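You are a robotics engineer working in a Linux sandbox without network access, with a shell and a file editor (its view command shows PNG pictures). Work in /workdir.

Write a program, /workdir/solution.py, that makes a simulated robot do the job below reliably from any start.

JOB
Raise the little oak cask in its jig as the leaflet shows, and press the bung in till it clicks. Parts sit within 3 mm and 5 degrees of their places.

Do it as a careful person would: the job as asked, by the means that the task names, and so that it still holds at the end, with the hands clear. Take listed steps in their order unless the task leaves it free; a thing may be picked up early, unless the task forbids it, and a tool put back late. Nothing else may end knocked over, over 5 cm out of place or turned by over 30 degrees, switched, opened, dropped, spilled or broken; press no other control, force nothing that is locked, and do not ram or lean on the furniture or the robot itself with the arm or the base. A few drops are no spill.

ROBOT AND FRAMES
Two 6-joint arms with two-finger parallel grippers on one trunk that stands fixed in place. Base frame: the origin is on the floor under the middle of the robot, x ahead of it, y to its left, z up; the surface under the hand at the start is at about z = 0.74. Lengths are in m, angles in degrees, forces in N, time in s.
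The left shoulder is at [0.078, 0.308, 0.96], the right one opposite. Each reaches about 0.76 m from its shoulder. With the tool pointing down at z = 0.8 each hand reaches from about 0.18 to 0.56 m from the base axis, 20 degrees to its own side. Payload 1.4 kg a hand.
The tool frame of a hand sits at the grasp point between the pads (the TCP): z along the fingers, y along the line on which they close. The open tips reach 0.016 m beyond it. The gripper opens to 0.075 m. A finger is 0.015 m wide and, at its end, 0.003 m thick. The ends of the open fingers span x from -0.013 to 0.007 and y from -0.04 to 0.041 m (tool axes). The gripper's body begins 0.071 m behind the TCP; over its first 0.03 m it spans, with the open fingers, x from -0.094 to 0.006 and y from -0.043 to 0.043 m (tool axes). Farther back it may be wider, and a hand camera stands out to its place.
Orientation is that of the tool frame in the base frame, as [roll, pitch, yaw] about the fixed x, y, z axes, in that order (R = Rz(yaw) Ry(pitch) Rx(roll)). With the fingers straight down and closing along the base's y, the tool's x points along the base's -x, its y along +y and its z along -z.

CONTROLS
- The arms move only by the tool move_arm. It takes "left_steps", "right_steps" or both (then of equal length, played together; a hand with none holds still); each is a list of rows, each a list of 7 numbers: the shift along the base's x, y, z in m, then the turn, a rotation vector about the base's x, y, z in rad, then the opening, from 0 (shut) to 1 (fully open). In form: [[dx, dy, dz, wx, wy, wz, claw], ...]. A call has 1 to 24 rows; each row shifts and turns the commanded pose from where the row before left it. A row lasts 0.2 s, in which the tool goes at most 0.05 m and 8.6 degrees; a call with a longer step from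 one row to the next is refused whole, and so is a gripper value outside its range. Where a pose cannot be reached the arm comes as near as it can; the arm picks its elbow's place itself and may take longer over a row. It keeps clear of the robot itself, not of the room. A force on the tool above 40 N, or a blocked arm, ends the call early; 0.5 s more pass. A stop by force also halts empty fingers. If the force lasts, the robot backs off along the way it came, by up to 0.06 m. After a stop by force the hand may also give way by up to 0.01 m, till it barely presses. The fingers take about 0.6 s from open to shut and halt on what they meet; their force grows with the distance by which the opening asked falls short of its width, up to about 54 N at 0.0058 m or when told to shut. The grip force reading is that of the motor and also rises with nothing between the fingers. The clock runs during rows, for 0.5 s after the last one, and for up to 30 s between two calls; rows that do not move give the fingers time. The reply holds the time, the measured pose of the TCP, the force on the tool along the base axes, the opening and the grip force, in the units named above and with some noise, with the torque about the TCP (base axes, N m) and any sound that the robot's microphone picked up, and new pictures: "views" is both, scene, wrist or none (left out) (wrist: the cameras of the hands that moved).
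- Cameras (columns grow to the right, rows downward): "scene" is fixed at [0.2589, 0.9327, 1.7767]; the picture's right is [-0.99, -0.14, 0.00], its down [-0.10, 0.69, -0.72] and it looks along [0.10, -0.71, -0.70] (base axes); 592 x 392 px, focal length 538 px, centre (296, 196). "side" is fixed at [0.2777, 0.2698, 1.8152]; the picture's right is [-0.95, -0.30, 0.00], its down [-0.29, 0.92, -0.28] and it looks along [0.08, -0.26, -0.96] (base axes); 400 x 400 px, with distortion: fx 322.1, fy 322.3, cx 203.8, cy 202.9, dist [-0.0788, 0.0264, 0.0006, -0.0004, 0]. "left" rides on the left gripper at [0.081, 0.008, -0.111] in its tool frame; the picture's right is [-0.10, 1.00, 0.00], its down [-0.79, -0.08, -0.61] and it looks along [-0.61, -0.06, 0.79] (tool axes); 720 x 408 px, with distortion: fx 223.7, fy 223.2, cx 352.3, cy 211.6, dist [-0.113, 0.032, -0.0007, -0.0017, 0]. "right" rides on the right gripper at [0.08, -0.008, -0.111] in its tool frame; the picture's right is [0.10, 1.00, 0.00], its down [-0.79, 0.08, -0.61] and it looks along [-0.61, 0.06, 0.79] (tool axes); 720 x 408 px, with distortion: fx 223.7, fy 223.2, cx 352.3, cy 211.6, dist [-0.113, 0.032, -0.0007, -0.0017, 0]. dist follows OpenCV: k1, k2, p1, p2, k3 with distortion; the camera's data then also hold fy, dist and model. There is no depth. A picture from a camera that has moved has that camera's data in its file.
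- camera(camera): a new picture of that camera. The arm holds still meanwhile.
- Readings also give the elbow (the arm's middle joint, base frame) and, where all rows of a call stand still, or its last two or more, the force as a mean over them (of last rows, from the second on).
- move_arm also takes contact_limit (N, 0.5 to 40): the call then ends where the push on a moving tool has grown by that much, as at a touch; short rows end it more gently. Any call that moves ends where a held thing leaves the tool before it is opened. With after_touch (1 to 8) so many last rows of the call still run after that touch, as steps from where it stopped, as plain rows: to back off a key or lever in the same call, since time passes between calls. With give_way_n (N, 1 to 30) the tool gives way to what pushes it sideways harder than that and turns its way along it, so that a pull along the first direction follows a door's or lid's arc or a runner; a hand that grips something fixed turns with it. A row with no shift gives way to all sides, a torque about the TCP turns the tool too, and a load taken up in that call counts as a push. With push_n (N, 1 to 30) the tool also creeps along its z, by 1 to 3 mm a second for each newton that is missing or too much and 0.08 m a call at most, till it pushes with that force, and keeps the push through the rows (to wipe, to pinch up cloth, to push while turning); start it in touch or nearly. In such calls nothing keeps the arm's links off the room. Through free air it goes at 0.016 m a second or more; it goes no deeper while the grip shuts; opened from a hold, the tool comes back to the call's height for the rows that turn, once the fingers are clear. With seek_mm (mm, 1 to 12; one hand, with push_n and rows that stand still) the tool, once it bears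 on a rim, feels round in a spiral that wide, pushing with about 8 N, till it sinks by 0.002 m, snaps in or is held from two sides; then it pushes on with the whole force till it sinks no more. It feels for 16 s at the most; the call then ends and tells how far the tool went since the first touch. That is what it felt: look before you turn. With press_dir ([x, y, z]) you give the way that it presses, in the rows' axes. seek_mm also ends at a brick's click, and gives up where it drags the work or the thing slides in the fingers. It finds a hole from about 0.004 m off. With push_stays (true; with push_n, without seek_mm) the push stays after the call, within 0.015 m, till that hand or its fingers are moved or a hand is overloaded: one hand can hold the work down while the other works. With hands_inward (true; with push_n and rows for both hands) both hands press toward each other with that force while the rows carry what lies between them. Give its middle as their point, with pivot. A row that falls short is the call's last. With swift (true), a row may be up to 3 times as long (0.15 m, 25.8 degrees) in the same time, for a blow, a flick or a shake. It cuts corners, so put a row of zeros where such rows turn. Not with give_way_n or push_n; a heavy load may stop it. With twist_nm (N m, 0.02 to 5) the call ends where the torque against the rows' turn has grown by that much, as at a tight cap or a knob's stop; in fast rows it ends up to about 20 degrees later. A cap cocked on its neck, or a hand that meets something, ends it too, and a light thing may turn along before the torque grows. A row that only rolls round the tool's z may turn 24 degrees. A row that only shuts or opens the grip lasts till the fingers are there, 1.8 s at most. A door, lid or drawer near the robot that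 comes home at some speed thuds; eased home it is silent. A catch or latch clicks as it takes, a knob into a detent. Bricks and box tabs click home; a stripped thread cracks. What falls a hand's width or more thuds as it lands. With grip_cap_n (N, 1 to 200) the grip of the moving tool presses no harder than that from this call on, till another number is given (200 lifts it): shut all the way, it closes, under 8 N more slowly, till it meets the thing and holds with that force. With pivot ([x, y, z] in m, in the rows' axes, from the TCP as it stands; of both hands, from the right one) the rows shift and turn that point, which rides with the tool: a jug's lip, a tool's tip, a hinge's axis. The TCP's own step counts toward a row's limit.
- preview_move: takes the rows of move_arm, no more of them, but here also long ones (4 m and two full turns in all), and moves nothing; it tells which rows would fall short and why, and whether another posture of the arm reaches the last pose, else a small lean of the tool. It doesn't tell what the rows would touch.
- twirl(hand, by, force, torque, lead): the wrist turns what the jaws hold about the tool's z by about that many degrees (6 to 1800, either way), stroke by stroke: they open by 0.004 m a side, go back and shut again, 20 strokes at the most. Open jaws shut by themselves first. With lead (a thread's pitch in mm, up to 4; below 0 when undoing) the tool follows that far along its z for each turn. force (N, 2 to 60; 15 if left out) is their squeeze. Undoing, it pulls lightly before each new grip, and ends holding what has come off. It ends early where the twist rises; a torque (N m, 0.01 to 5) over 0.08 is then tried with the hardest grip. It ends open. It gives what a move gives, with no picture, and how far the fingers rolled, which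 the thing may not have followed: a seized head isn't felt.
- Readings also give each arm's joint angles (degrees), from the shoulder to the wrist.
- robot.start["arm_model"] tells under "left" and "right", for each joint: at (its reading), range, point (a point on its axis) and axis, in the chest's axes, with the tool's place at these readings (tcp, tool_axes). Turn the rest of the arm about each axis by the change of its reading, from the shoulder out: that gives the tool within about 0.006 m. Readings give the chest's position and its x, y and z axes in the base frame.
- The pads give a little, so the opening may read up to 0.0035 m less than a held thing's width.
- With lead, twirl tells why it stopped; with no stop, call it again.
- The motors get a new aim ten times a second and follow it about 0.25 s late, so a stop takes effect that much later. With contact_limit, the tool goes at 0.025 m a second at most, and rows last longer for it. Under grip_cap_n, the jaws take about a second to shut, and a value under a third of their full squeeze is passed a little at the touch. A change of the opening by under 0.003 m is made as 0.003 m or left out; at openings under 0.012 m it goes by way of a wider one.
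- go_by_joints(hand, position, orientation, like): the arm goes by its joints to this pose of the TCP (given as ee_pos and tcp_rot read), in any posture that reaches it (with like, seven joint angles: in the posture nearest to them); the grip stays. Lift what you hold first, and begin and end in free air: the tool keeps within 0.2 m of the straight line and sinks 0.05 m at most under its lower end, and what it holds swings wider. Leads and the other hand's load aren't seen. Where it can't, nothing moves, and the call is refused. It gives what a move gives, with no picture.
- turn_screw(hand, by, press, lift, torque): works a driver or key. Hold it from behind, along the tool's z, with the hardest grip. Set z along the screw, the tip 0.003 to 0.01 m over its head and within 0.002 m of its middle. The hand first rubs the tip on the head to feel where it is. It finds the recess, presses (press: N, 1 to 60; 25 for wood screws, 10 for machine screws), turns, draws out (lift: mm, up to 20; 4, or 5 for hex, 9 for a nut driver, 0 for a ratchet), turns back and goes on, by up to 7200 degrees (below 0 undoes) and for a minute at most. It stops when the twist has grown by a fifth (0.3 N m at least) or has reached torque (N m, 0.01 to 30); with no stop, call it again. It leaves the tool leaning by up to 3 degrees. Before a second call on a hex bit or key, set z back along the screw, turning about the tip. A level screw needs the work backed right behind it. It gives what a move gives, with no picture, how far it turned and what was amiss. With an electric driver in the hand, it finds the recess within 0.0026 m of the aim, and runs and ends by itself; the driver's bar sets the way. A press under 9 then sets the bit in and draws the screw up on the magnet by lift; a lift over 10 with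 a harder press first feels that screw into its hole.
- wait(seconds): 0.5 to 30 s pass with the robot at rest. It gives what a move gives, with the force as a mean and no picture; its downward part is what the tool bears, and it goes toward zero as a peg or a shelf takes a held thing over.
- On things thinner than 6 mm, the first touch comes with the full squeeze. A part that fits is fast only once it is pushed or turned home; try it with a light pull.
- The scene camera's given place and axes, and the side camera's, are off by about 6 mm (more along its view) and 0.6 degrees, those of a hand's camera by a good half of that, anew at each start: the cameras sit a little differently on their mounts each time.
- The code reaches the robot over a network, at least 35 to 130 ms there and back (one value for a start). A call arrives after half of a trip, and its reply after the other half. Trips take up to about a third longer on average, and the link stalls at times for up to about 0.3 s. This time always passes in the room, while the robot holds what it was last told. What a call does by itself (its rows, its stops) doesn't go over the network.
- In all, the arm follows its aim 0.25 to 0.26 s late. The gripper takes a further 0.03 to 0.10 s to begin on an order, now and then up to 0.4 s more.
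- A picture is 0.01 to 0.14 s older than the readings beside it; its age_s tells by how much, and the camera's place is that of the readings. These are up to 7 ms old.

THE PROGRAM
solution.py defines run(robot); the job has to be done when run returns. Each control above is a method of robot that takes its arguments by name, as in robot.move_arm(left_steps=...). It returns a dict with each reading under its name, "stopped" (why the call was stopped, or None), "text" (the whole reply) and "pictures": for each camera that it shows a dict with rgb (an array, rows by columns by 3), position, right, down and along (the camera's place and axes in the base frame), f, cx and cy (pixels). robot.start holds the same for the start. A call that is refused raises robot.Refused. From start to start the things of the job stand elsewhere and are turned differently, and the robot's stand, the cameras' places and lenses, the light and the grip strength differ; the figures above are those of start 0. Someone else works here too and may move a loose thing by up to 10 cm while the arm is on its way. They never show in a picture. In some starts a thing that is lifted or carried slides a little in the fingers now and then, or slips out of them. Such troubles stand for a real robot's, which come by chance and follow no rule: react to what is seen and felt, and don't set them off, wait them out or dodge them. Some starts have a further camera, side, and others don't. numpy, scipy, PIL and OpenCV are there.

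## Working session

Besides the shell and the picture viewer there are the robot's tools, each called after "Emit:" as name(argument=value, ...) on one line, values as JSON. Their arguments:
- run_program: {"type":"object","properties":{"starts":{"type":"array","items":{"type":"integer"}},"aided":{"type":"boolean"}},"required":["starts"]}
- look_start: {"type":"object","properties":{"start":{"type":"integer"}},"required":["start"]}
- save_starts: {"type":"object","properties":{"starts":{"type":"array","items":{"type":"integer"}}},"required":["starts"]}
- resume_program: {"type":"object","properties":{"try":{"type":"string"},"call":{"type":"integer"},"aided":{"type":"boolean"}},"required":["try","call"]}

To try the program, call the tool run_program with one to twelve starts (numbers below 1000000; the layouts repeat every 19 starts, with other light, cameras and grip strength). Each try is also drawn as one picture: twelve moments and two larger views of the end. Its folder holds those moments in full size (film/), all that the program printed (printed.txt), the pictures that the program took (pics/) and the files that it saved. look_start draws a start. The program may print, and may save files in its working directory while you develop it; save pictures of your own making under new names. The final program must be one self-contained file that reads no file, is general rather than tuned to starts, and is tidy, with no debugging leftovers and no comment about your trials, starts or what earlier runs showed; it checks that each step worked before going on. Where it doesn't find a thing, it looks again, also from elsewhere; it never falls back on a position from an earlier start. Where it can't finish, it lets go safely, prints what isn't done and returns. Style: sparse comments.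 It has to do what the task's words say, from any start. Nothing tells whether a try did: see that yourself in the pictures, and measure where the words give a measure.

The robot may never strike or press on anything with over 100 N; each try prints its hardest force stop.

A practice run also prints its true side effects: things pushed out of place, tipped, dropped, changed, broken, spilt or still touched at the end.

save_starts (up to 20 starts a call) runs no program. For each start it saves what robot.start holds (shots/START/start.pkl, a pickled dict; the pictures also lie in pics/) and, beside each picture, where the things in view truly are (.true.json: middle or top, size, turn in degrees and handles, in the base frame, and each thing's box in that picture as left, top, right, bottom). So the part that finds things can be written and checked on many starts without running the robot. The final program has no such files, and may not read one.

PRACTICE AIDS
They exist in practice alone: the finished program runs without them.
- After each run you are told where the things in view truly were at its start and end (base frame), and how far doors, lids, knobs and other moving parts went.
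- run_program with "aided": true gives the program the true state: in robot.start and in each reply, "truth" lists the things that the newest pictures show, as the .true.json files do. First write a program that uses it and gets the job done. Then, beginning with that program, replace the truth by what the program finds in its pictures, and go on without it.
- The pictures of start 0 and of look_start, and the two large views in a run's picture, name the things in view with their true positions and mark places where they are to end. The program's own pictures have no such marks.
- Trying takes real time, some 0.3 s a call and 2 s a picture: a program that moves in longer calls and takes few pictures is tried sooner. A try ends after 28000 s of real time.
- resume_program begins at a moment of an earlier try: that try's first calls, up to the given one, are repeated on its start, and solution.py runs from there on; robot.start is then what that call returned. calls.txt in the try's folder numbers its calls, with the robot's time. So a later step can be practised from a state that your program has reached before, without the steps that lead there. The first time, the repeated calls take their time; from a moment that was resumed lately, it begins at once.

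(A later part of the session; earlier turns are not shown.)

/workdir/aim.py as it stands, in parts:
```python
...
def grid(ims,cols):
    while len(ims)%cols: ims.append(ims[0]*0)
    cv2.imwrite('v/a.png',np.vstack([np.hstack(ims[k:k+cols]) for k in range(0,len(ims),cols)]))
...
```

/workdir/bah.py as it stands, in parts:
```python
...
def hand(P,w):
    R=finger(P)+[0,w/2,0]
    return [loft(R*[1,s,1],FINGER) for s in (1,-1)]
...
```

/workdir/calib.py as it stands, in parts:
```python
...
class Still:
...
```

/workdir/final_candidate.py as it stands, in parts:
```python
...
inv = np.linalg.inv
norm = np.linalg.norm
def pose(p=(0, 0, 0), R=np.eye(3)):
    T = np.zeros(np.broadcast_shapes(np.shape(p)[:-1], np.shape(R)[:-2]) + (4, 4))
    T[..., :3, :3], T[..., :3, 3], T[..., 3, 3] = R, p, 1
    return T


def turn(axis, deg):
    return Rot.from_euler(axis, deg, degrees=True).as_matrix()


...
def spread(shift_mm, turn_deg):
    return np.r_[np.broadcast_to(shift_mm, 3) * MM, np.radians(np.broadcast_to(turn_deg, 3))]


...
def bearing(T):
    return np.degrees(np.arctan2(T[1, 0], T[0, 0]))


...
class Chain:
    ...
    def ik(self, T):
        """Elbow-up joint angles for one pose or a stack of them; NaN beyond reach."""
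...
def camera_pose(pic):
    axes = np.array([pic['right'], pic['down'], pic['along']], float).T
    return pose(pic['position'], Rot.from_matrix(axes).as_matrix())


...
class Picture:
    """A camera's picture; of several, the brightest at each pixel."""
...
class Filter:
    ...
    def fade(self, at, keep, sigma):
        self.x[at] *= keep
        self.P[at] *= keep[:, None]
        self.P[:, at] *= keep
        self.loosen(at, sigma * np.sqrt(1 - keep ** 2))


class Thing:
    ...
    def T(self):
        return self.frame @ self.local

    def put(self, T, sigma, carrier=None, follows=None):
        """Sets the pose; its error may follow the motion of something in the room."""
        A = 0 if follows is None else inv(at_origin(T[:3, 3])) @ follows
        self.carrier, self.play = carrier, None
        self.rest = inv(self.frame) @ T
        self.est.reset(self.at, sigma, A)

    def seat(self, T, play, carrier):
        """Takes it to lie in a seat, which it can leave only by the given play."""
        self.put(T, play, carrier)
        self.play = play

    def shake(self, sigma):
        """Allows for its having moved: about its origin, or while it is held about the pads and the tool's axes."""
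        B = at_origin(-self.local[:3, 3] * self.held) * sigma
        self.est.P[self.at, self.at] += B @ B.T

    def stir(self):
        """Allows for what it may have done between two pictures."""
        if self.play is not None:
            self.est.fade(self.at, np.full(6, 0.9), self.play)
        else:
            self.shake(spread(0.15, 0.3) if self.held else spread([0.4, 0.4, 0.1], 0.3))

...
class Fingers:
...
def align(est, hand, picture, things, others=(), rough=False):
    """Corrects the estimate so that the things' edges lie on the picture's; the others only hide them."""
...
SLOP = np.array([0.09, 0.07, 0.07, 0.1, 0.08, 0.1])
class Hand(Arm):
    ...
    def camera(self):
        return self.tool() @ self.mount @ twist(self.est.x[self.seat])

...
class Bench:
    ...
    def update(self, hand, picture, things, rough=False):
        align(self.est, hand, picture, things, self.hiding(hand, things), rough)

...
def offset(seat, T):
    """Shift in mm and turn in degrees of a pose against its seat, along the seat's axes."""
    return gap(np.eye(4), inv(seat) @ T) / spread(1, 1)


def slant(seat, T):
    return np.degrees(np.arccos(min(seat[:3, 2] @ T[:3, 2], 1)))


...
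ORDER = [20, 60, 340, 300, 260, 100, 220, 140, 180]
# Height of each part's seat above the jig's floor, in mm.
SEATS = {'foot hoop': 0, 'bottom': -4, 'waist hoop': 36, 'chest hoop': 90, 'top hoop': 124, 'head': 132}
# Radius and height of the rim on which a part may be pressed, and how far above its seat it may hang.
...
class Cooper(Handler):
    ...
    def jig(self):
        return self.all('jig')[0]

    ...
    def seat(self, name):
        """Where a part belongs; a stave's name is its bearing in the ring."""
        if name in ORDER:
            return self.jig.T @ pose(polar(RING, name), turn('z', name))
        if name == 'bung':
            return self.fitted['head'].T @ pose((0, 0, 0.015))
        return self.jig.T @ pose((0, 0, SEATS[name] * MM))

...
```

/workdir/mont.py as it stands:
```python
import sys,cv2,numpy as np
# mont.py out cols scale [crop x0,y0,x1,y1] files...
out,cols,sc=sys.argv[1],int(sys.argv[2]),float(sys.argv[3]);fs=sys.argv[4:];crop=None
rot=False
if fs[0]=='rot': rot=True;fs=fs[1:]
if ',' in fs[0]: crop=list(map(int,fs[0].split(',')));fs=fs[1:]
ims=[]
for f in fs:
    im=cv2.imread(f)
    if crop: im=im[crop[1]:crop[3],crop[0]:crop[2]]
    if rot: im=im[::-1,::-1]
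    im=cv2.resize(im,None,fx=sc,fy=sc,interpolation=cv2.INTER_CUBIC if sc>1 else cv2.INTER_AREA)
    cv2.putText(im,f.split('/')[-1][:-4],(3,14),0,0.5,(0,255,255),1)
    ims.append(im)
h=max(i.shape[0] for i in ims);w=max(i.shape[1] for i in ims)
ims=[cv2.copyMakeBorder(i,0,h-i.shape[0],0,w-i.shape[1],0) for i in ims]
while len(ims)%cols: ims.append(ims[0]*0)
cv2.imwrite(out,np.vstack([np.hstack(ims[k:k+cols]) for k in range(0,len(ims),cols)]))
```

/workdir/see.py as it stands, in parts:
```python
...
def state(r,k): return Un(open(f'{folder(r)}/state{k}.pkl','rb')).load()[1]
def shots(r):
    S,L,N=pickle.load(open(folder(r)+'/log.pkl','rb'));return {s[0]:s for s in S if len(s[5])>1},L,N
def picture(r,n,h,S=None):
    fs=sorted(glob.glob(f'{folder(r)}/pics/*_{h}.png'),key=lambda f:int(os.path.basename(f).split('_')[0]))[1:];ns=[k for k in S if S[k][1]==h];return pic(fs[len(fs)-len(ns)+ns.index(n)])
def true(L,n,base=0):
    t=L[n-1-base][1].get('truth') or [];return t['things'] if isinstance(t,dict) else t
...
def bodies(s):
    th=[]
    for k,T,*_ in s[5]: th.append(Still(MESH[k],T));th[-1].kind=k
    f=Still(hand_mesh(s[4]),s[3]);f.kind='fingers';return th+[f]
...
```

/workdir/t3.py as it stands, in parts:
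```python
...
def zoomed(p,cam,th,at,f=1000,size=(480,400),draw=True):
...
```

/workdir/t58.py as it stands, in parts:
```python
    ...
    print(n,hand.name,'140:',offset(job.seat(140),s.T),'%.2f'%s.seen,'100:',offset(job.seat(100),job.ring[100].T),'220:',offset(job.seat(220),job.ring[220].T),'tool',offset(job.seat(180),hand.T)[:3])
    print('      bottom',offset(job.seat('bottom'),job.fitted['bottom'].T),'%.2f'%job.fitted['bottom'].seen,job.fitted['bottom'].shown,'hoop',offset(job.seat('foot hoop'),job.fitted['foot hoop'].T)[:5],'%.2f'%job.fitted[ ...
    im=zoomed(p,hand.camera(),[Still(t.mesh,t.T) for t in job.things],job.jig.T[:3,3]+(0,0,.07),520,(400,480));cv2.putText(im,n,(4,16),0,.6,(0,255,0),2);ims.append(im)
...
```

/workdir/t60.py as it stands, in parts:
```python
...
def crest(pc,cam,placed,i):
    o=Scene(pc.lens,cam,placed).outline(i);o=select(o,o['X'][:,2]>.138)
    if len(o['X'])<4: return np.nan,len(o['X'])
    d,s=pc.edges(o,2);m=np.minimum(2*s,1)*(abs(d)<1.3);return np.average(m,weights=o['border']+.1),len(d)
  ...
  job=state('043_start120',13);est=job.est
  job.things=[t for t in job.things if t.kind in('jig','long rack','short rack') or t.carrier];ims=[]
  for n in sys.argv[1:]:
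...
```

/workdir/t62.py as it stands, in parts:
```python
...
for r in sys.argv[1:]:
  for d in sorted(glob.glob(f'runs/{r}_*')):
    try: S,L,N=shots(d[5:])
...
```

View /workdir/v/a.png

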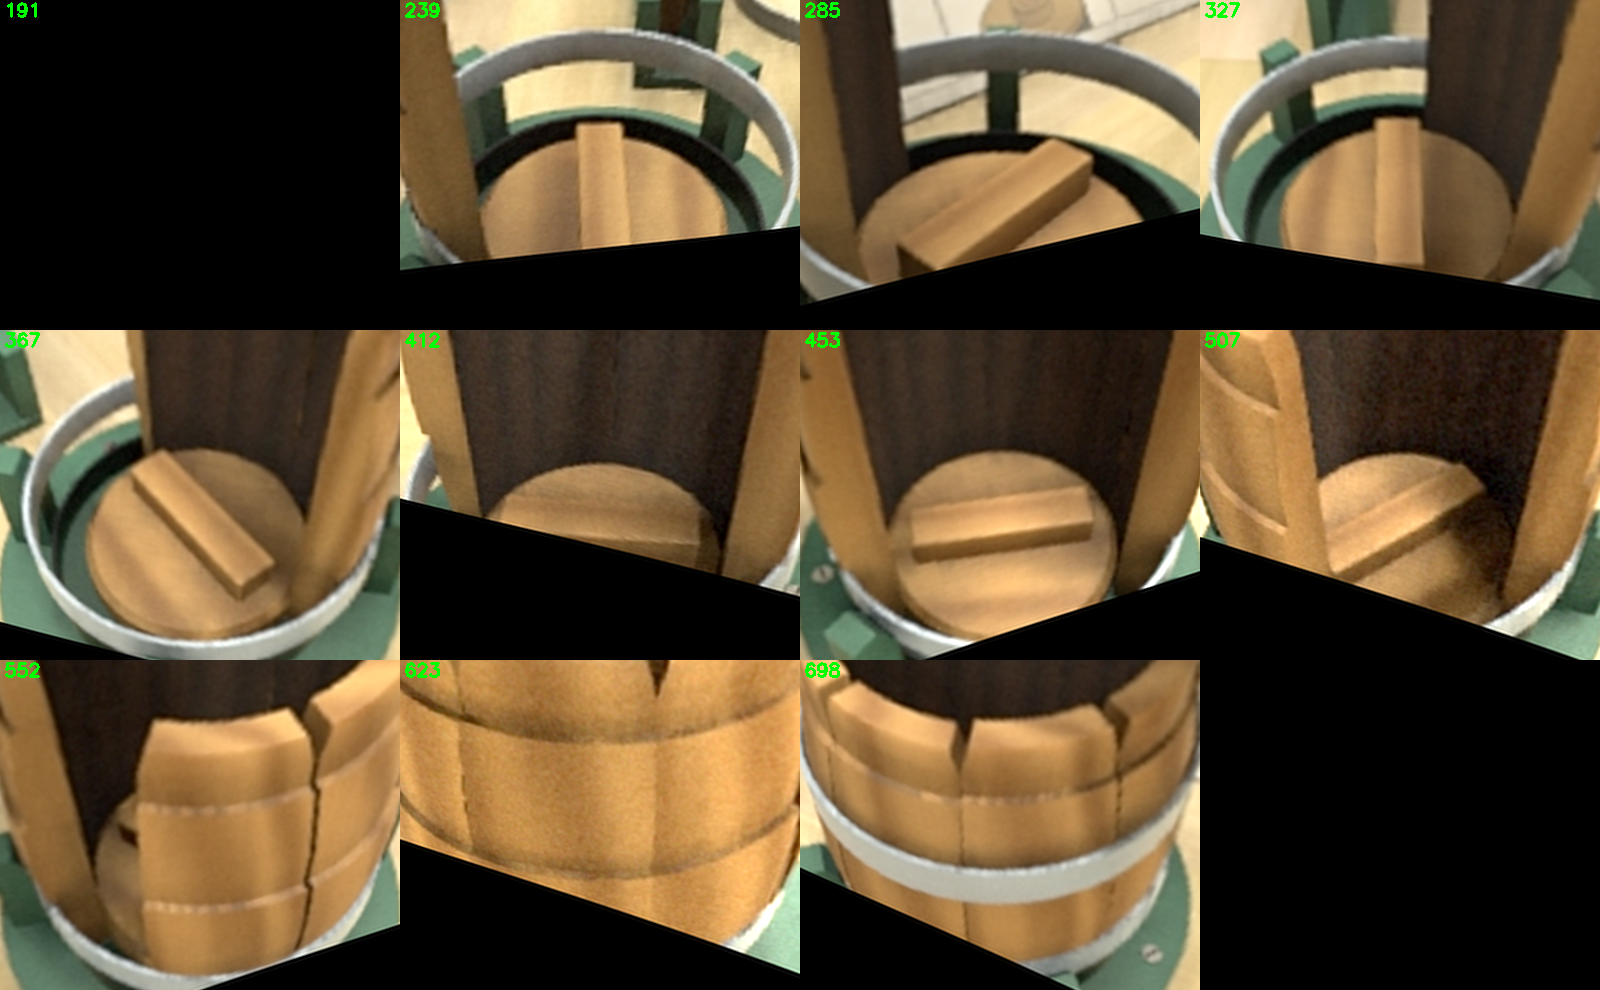

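```bash
cd /workdir && cat > t64.py <<'E'
from see import *
np.set_printoptions(precision=1,suppress=True,linewidth=220)
C=np.array([.5415,-.05]);r=sys.argv[1];S,L,N=shots(r);st={n[2]:n[0] for n in N if n[1]=='STEP'};ev=[n for n in N if st[3]<=n[0]<st[5] and n[1] in('stair','let go','examined','setback','STEP','touch')]
for n in sorted(S):
    if st[3]<=n<st[5]:
        v=[x['centre'] for x in true(L,n) if 'large' in x['name'] and norm(np.array(x['centre'][:2])-C)<.02]
        s=S[n];jig=[t[1] for t in s[5] if t[0]=='jig'][0];h=[t for t in s[5] if t[0]=='large hoop' and norm(t[1][:2,3]-C)<.03]
        if v and h: ev.append((n,'  TRUE',(np.array(v[0])-(*C,.799))*1000,'est',offset(jig,h[0][1])[:3]-(0,0,36),slant(jig,h[0][1]),h[0][2],h[0][3]))
for e in sorted(ev,key=lambda e:e[0]): print(*['%.2f'%v if isinstance(v,float) else v for v in e])
E
python3 t64.py 038_start18; P=runs/042_start116/pics; python3 mont.py v/a.png 4 1.2 190,0,520,250 $P/175_left.png $P/180_left.png $P/183_left.png $P/204_left.png $P/208_left.png $P/217_left.png $P/226_left.png $P/239_left.png
```

```text
91 let go bottom 0.94 227 [-0.7  0.2  0.  -0.  -0.  -0.4]
91 STEP 3 ('waist hoop',) 31
107   TRUE [ 0.5  3.  30. ] est [-0.6  4.1 31.1] 1.05 0.92 365
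108   TRUE [ 0.5  3.  30. ] est [-0.5  4.  31.1] 1.04 0.91 364
115 stair 10 [-0.2  0.2 -0.5 -0.7 -0.3 -0.2] 0.93
115   TRUE [-3.5  1.  23. ] est [-4.4  2.7 23.5] 0.73 0.93 364
116   TRUE [-3.5  2.  23. ] est [-4.5  2.8 23.4] 0.74 0.93 365
122 stair 0 [ 0.3 -0.4 -0.4 -0.9 -0.  -0.8] 0.95
122   TRUE [-4.5  2.  13. ] est [-5.   3.3 13.6] 0.87 0.95 374
123 setback injected drop
128 examined waist hoop 0.95 328 [-4.8  5.3  2.6] 8.23
128   TRUE [-3.5  4.   1. ] est [-4.8  5.3  2.6] 8.23 0.95 328
130 examined waist hoop 0.95 346 [-4.6  5.   2.5] 7.70
130 touch right 0.01 25.00
130   TRUE [-3.5  4.   1. ] est [-4.6  5.   2.5] 7.70 0.95 346
135   TRUE [-3.5  4.   1. ] est [-4.4  4.3  2.4] 7.15 0.97 342
137   TRUE [-3.5  4.   1. ] est [-4.1  3.9  2.2] 6.56 0.72 377
139   TRUE [-3.5  4.   1. ] est [-5.1  4.2  3. ] 8.40 0.97 371
143 examined waist hoop 0.96 347 [-1.2  1.4 -0.1] 2.53
143 touch right 0.00 60.00
143   TRUE [-0.5  1.  -2. ] est [-1.2  1.4 -0.1] 2.53 0.96 347
146   TRUE [-0.5  1.  -2. ] est [-1.2  1.2 -1.1] 2.54 0.97 541
148   TRUE [-0.5  1.  -2. ] est [-0.9  1.2 -1.1] 2.30 0.92 362
150   TRUE [-0.5  1.  -2. ] est [-1.   1.2 -1.1] 2.12 0.92 237
154 examined waist hoop 0.96 342 [-1.   1.2 -0.9] 1.93
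154 STEP 4 (20,) 45
154   TRUE [-0.5  1.  -2. ] est [-1.   1.2 -0.9] 1.93 0.96 342
158   TRUE [-0.5  1.  -2. ] est [-1.   1.2 -0.9] 1.93 0.00 0
160   TRUE [-0.5  1.  -2. ] est [-1.   1.2 -0.9] 1.93 0.00 0
162   TRUE [-0.5  1.  -2. ] est [-1.   1.2 -0.9] 1.93 0.00 0
165   TRUE [-0.5  1.  -2. ] est [-1.   1.2 -0.9] 1.93 0.00 0
170   TRUE [-0.5  1.  -2. ] est [-1.   1.2 -0.9] 1.93 0.00 0
174   TRUE [-0.5  1.  -2. ] est [-0.3  2.5 -1. ] 1.94 0.79 119
176   TRUE [-0.5  1.  -2. ] est [-0.4  2.6 -1. ] 1.94 0.81 182
184   TRUE [-0.5  1.  -2. ] est [-0.4  2.7 -0.9] 1.94 0.84 184
187   TRUE [-0.5  1.  -2. ] est [-0.4  2.7 -0.9] 1.94 0.85 181
194 stair 21 [ 0.3 -0.5  1.3 -1.2  0.1  0.2] 0.94
194   TRUE [-0.5  1.  -2. ] est [-0.4  2.6 -0.9] 1.94 0.84 179
195   TRUE [-0.5  1.  -2. ] est [-0.4  2.6 -0.9] 1.95 0.81 180
203 stair 13 [-0.4  3.4 -2.4 -1.  -0.2 -0. ] 0.89
203   TRUE [-0.5  1.  -2. ] est [-0.4  2.5 -0.9] 1.97 0.91 241
204   TRUE [-0.5  1.  -2. ] est [-0.3  2.6 -0.9] 1.99 0.90 245
212 stair 6 [-0.3  0.6 -2.5 -1.2 -0.2 -0.2] 0.83
212   TRUE [-0.5  1.  -2. ] est [-0.5  2.7 -0.9] 2.01 0.93 254
```

```bash
cd /workdir && cat > t63.py <<'E'
from see import *
import builtins;builtins.note=lambda *a:None
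np.set_printoptions(precision=1,suppress=True,linewidth=220)
ims=[];r=sys.argv[1]
for n in sys.argv[2:]:
    job=state('043_start116',4);est=job.est
    job.things=[t for t in job.things if t.kind in('jig','long rack','short rack') or t.carrier]
    f=glob.glob(f'runs/{r}/pics/{n}_*.png')[0];hand=job.left if 'left' in f else job.right
    p=pic(f);pc=Picture(p);hand.q=hand.motor=hand.chain.ik(camera_pose(p)@inv(hand.mount));hand.width=.02
    est.fade(hand.slop,np.zeros(6),SLOP*2);w=job.fitted['waist hoop'];w.put(job.seat('waist hoop'),spread(1.5,2),job.jig)
    for t in job.fitted.values(): t.stir()
    align(est,hand,pc,job.things,[Fingers(hand)],True)
    for _ in range(3): w.shake(spread(1.5,2));align(est,hand,pc,job.things,[Fingers(hand)],0)
    o=offset(job.seat('waist hoop'),w.T);print(n,o[:3],np.degrees(job.jig.T[:3,:2].T@w.T[:3,2]),round(w.seen,2),w.shown)
    im=zoomed(p,hand.camera(),[Still(t.mesh,t.T) for t in job.things],job.jig.T[:3,3]+(0,0,.04),500,(400,330));cv2.putText(im,str(n),(4,16),0,.6,(0,255,0),2);ims.append(im)
grid(ims,4)
E
python3 t63.py 042_start116 175 180 204 208 216 226 235 239 2>/dev/null; grep -h "let go large hoop" runs/0{29,30,36,38,43}*/notes.txt | awk '$1<200' | head -60 | cut -d' ' -f6- | tr -d '[]' | awk '{printf "%s/%s,%s,%s|%s,%s  ", $1,$3,$4,$5,$6,$7}'
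```

```text
175 [-1.4 -0.5  2.2] [ 0.2 -0.6] 0.96 326
180 [-1.3 -0.6  0.4] [0.1 1.7] 0.96 340
204 [0.1 0.2 0.5] [0.1 1.8] 0.71 208
208 [-0.  -0.2  0.2] [0.1 1.9] 0.75 225
216 [0.1 0.2 0.4] [0.1 1.7] 0.75 223
226 [-0.   0.1  0.2] [0.1 1.8] 0.78 270
235 [0.1 0.3 0.3] [0.1 1.7] 0.82 302
239 [0.1 0.  0.2] [-0.   2.1] 0.74 196
0.9299/1.3,-0.6,0.1|-0.,0.  0.9317/0.,-0.3,0.1|0.,-0.  0.8892/0.7,-0.1,0.1|-0.,-0.  0.9474/-0.6,-0.1,0.1|0.1,0.  0.9357/0.5,-0.6,0.1|0.,0.  0.945/0.5,-0.5,0.1|-0.,0.  0.9678/0.4,0.4,1.4|3.5,1.5  0.9499/0.2,-0.4,0.1|0.,-0.  0.9468/-0.2,-0.6,0.1|-0.,-0.  0.9504/-0.5,-0.1,0.1|-0.,-0.  0.9649/0.7,-0.,0.1|0.,0.  0.9648/0.1,0.,0.1|0.,0.  0.9418/-0.6,-0.6,0.1|0.,-0.  0.9576/-0.1,-0.5,0.1|0.,0.  0.9547/0.8,-0.,0.1|0.,0.  0.8477/0.1,0.1,0.1|0.,0.  0.9066/-0.2,-0.4,0.1|-0.,-0.  0.9714/1.,0.,0.1|-0.,0.1  0.92/1.3,-0.7,0.1|-0.,0.  0.9649/0.8,-0.,0.1|0.,-0.  0.9508/0.3,-1.1,0.1|-0.,-0.  0.8965/0.7,0.1,0.1|-0.,0.  0.9415/0.6,-0.4,0.1|0.,0.  0.8041/0.8,0.6,0.|0.1,-0.1  0.9667/0.5,-0.4,0.1|0.,0.  0.9115/0.8,0.5,0.1|0.,0.1  0.8773/0.5,-0.,0.1|0.,0.  0.9405/0.1,-0.1,0.1|-0.,-0.  0.9648/-0.4,-0.4,0.1|0.,0.  0.9396/-0.7,-0.4,0.1|0.,0.  0.9444/0.1,0.1,0.1|0.,0.  0.8879/-0.6,-0.3,0.1|-0.,-0.  0.95/-0.1,-0.4,0.1|-0.,-0.  0.9572/0.3,-0.6,0.1|-0.,-0.  0.9538/-0.2,-0.3,0.1|-0.,0.  0.9528/0.8,-0.1,0.1|0.,0.  0.8198/0.1,-0.1,0.|0.,0.1  0.9545/0.4,-0.4,0.1|0.,0.  0.9245/0.4,-0.1,0.1|0.,0.1  0.9307/0.7,0.3,0.1|0.,0.  0.9639/-0.4,-0.4,0.1|-0.,0.  0.8914/0.4,-0.3,0.1|-0.,-0.  0.9648/-0.4,0.3,0.1|-0.,0.  0.943/-0.6,-0.4,0.1|0.,-0.  0.9436/0.4,-0.2,0.1|0.,0.  0.9445/1.1,0.1,0.1|0.,0.  0.9524/-0.5,-0.7,0.1|0.,0.  0.9454/-0.3,-1.3,0.1|-0.,-0.  
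```

View /workdir/v/a.png

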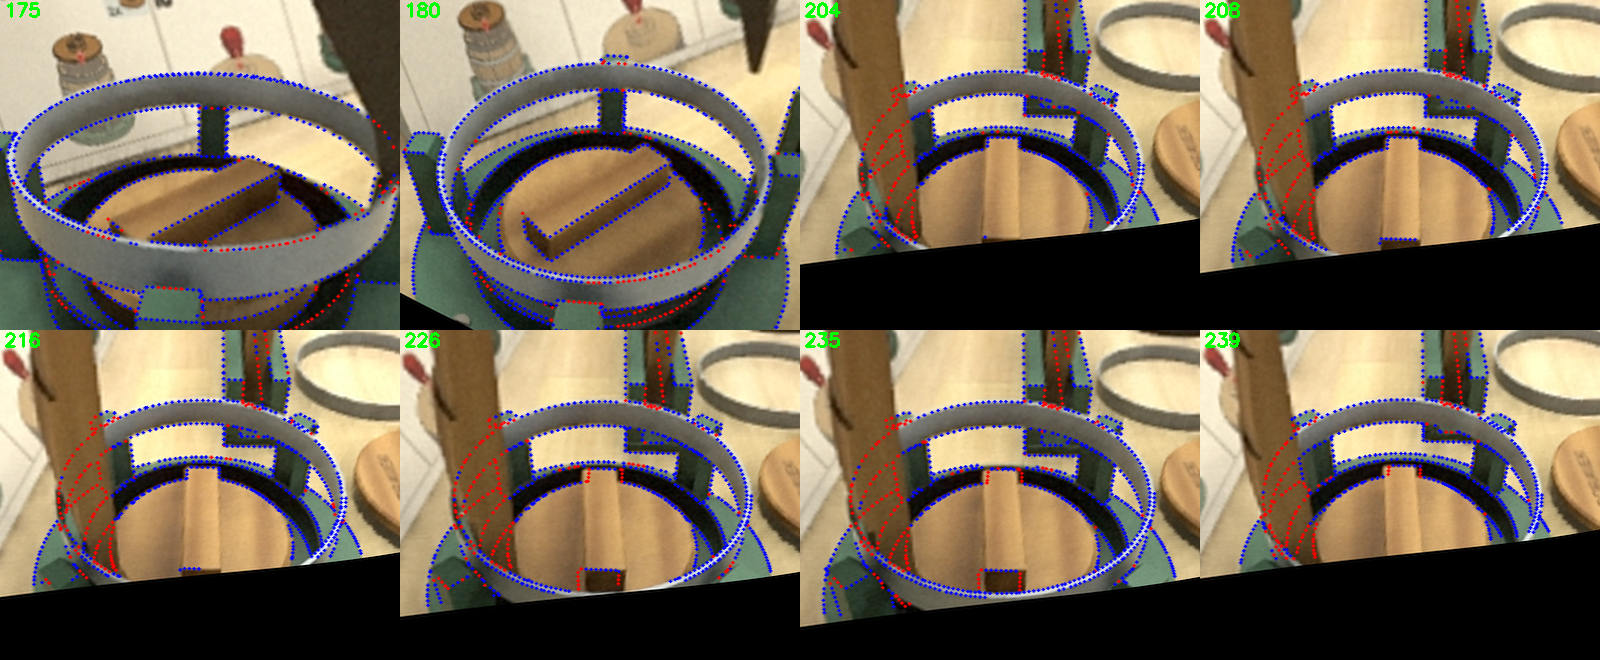

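```bash
cd /workdir && export OMP_NUM_THREADS=1; cat > t65.py <<'E'
from see import *
import builtins;builtins.note=lambda *a:None
np.set_printoptions(precision=1,suppress=True,linewidth=220)
for name,k in ('foot hoop',2),('waist hoop',4),('chest hoop',14),('top hoop',15):
  out=[]
  for r in sys.argv[1:]:
   for d in sorted(glob.glob(f'runs/{r}_*')):
    try: S,L,N=shots(d[5:]);job=state(d[5:],k)
    except Exception as e: continue
    st={n[2]:n[0] for n in N if n[1]=='STEP'}
    if 0 not in st: continue
    n=max(n for n in S if n<=st[k]);hand=getattr(job,S[n][1]);pc=Picture(picture(d[5:],n,hand.name,S));w=job.fitted[name]
    w.put(job.seat(name)@pose(R=turn('z',bearing(w.local))),spread([1,1,1],[1.5,1.5,1]),job.jig);job.update(hand,pc,job.things)
    o=offset(job.seat(name),w.T);out.append((slant(job.jig.T,w.T),o[2],d[5:]))
  print(name,len(out),'slant',np.sort([o[0] for o in out])[-12:],'z',np.percentile([o[1] for o in out],[0,5,50,95,100]),max(out)[2])
E
python3 t65.py 036 038 043 030 2>&1 | tail; cat > t66.py <<'E'
from t60 import *
C=np.array([.5415,-.05]);rows=[]
for r in sys.argv[1:]:
  for d in sorted(glob.glob(f'runs/{r}_*')):
    try: S,L,N=shots(d[5:])
    except Exception as e: continue
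    st={n[2]:n[0] for n in N if n[1]=='STEP'}
    if 14 not in st or 0 not in st: continue
    ns=[(k,max(n for n in S if n<=st[k+1])) for k in range(4,14)]+[(12.5,max(n for n in S if n<=m[0])) for m in N if m[1]=='stair' and st[12]<m[0]<st[13]]
    for k,n in ns:
        s=S[n];pc=Picture(picture(d[5:],n,s[1],S));th=bodies(s);placed=[(t.mesh,t.T) for t in th]
        for i,t in enumerate(s[5]):
            if t[0]=='stave' and not t[4] and norm(t[1][:2,3]-C)<.07:
                a=round((np.degrees(np.arctan2(*(t[1][:2,3]-C)[::-1]))-20)/40)*40%360+20
                if k>=12 or a==ORDER[k-4]: rows.append((k,a,*crest(pc,s[2],placed,i),t[2],d[5:],n))
import collections
g=collections.defaultdict(list)
for r in rows: g[r[:2]].append(r)
for k,v in sorted(g.items()):
    a=np.array([r[2:5] for r in v]);m=a[:,1]>5
    if k[0]!=12.5 or k[1] in(140,220): print(k,len(v),m.sum(),'pts',np.percentile(a[:,1],[5,50]),'crest',np.percentile(a[m,0],[0,5,50]) if m.any() else '','seen',np.percentile(a[:,2],[0,5,50]))
E
python3 t66.py 036 038 043
```

```text
foot hoop 39 slant [0.9 1.  1.  1.  1.  1.  1.  1.  1.  1.  1.1 1.2] z [0.6 0.8 1.  1.1 1.1] 036_start106
waist hoop 39 slant [0.2 0.2 0.2 0.2 0.2 0.2 0.3 0.3 0.3 0.9 2.3 2.6] z [-0.3  0.7  0.9  1.4  1.7] 038_start12
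chest hoop 36 slant [0.3 0.3 0.3 0.3 0.3 0.3 0.3 0.3 0.3 0.3 0.4 0.5] z [0.2 0.3 0.6 0.9 1.1] 038_start102
top hoop 31 slant [0.3 0.3 0.3 0.4 0.4 0.4 0.4 0.5 0.5 0.7 0.7 1. ] z [-0.2 -0.1  0.2  0.5  0.8] 036_start37
(4, 20) 25 25 pts [ 9.4 12. ] crest [0.3  0.55 0.91] seen [0.82 0.88 0.92]
(5, 60) 25 25 pts [ 9. 13.] crest [0.64 0.76 0.99] seen [0.84 0.88 0.96]
(6, 340) 25 25 pts [11. 15.] crest [0.84 0.9  0.99] seen [0.93 0.94 0.96]
(7, 300) 25 25 pts [14.2 17. ] crest [0.92 0.98 0.99] seen [0.89 0.9  0.94]
(8, 260) 25 25 pts [ 9. 12.] crest [0.78 0.84 0.99] seen [0.84 0.89 0.97]
(9, 100) 25 25 pts [13.4 19. ] crest [0.86 0.92 0.99] seen [0.87 0.9  0.95]
(10, 220) 25 25 pts [14. 17.] crest [0.68 0.8  0.99] seen [0.74 0.82 0.95]
(11, 140) 25 25 pts [17.2 19. ] crest [0.94 0.94 0.99] seen [0.84 0.84 0.94]
(12, 20) 25 25 pts [17.6 22. ] crest [0.2  0.29 0.85] seen [0.24 0.35 0.92]
(12, 60) 25 25 pts [12.2 18. ] crest [0.57 0.84 0.98] seen [0.62 0.83 0.93]
(12, 100) 25 25 pts [24. 25.] crest [0.13 0.17 1.  ] seen [0.14 0.23 0.99]
(12, 140) 25 25 pts [15.2 18. ] crest [0.92 0.93 1.  ] seen [0.79 0.88 0.97]
(12, 180) 25 25 pts [ 8.4 16. ] crest [0.5  0.67 0.99] seen [0.86 0.86 0.95]
(12, 220) 25 25 pts [16. 19.] crest [0.58 0.64 0.9 ] seen [0.58 0.67 0.87]
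(12, 260) 25 25 pts [14.2 23. ] crest [0.61 0.64 0.85] seen [0.35 0.43 0.87]
(12, 300) 25 25 pts [15.2 25. ] crest [0.62 0.69 0.8 ] seen [0.34 0.38 0.76]
(12, 340) 25 25 pts [19.8 25. ] crest [0.65 0.67 0.83] seen [0.42 0.51 0.78]
(12.5, 140) 125 125 pts [17. 18.] crest [0.78 0.94 1.  ] seen [0.69 0.84 0.95]
(12.5, 220) 125 125 pts [ 8.2 15. ] crest [0.57 0.63 0.9 ] seen [0.35 0.61 0.83]
(13, 20) 25 25 pts [21.2 23. ] crest [0.8  0.84 0.92] seen [0.82 0.85 0.9 ]
(13, 60) 25 25 pts [19.4 23. ] crest [0.79 0.83 0.92] seen [0.78 0.79 0.92]
(13, 100) 25 25 pts [16.2 21. ] crest [0.87 0.9  0.96] seen [0.83 0.83 0.94]
(13, 140) 25 25 pts [14.2 18. ] crest [0.9  0.92 0.99] seen [0.75 0.77 0.89]
(13, 180) 25 25 pts [14.4 18. ] crest [0.64 0.99 1.  ] seen [0.77 0.8  0.92]
(13, 220) 25 25 pts [16.4 21. ] crest [0.96 1.   1.  ] seen [0.82 0.9  0.98]
(13, 260) 25 25 pts [14. 18.] crest [0.83 0.91 0.99] seen [0.78 0.81 0.93]
(13, 300) 25 25 pts [13.8 22. ] crest [0.77 0.89 0.99] seen [0.77 0.79 0.91]
(13, 340) 25 25 pts [15.8 23. ] crest [0.85 0.91 0.97] seen [0.8  0.87 0.96]
```

```bash
cd /workdir && l(){ ls runs/042_start$1/pics/*.png | sed 's/.*\///;s/.png//;s/_left/L/;s/_right/R/' | sort -n | awk -v a=$2 -v b=$3 '$1+0>=a && $1+0<=b' | tr '\n' ' '; echo; }; l 119 600 850; l 123 170 300; l 114 30 110; l 121 760 920
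```

```text
601L 602L 609L 610L 612L 617L 620R 622R 624R 629R 637R 640R 642R 644R 646R 654R 662R 670R 673R 676R 678R 686R 694R 702R 705R 707R 709R 717R 726R 734R 737R 739R 741R 749R 757R 765R 769R 771R 773R 781R 789R 797R 800R 802R 804R 809R 813R 814R 815R 817R 825R 826R 829R 834R 835R 843R 850R 
172L 175L 177L 181L 187L 193L 197L 202L 206L 209L 217L 226L 231L 232L 234L 235L 237L 242L 246R 249R 251R 256R 261R 263R 265R 266R 271R 272R 275R 280R 282R 284R 286R 291R 296R 298R 
030L 033L 038R 041R 043R 047R 049R 055R 060R 062R 065R 070R 072R 076R 079R 081R 082R 090R 100R 104R 107R 109R 
762R 763R 771R 780R 781R 789R 793R 794R 799R 803R 805R 807R 809R 814R 819R 821R 823R 826R 827R 835R 839R 841R 846L 848L 851L 853L 858L 861L 863L 867L 869L 873L 876L 878L 884L 888L 891R 894R 896R 901R 903R 908R 911R 913R 915R 918R 919R 
```

```bash
cd /workdir && ls && wc -l src/* final_v2.py
```

```text
aim.py
aims.py
ba.py
ba0.py
ba1.pkl
ba1.py
ba2.pkl
ba2.py
bah.pkl
bah.py
base.py
bias.py
c1.txt
c2.txt
cal2.py
cal_1.pkl
cal_12.pkl
cal_14.pkl
cal_2.pkl
cal_3.pkl
cal_9.pkl
calib.py
calib0.py
colour.pkl
d2.py
d3.py
d4.py
d5.py
d6.py
d7.pkl
d7.py
d8.py
dev.py
dyn.pkl
dyn.py
exp
fake.py
final.py
final_candidate.py
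final_v2.py
fit.py
fit1.py
fit2.py
fit3.py
geo.py
go.sh
lib.py
mk.py
mon.sh
mon.txt
mont.py
pics
plot.py
poses.pkl
press.py
rect.py
ring.py
runs
see.py
shots
shots.py
showv.py
slips.py
solution.py
src
src_old1
src_old10
src_old11
src_old12
src_old13
src_old2
src_old3
src_old4
src_old5
src_old6
src_old7
src_old8
src_old9
start0
sub.py
t1.py
t10.py
t11.py
t12.py
t13.py
t14.py
t15.py
t16.pkl
t16.py
t17.py
t18.py
t19.py
t2.py
t20.py
t21.py
t22.pkl
t22.py
t23.py
t24.py
t25.py
t26.py
t27.py
t28.py
t29.py
t3.py
t30.py
t31.py
t32.py
t33.py
t34.py
t35.py
t36.py
t37.py
t38.py
t39.py
t4.py
t40.py
t41.py
t42.py
t43.py
t44.py
t45.py
t46.py
t47.py
t48.py
t49.py
t5.py
t50.py
t51.py
t52.py
t53.py
t54.py
t55.py
t56.py
t57.py
t58.py
t59.py
t6.py
t60.py
t61.py
t62.py
t63.py
t64.py
t65.py
t66.py
t7.py
t8.py
t9.py
tapstat.py
tr.py
v
v3.pkl
vis.py
world.py
z2.py
zoom.py
zv.py
    72 src/a_math.py
    67 src/b_chain.py
   141 src/c_arm.py
   237 src/d_mesh.py
    80 src/e_kit.py
   195 src/f_track.py
   117 src/g_hand.py
    52 src/h_room.py
   164 src/i_bench.py
   149 src/j_move.py
   180 src/k_grip.py
   599 src/l_job.py
    10 src/z_run.py
  2057 final_v2.py
  4120 total
```

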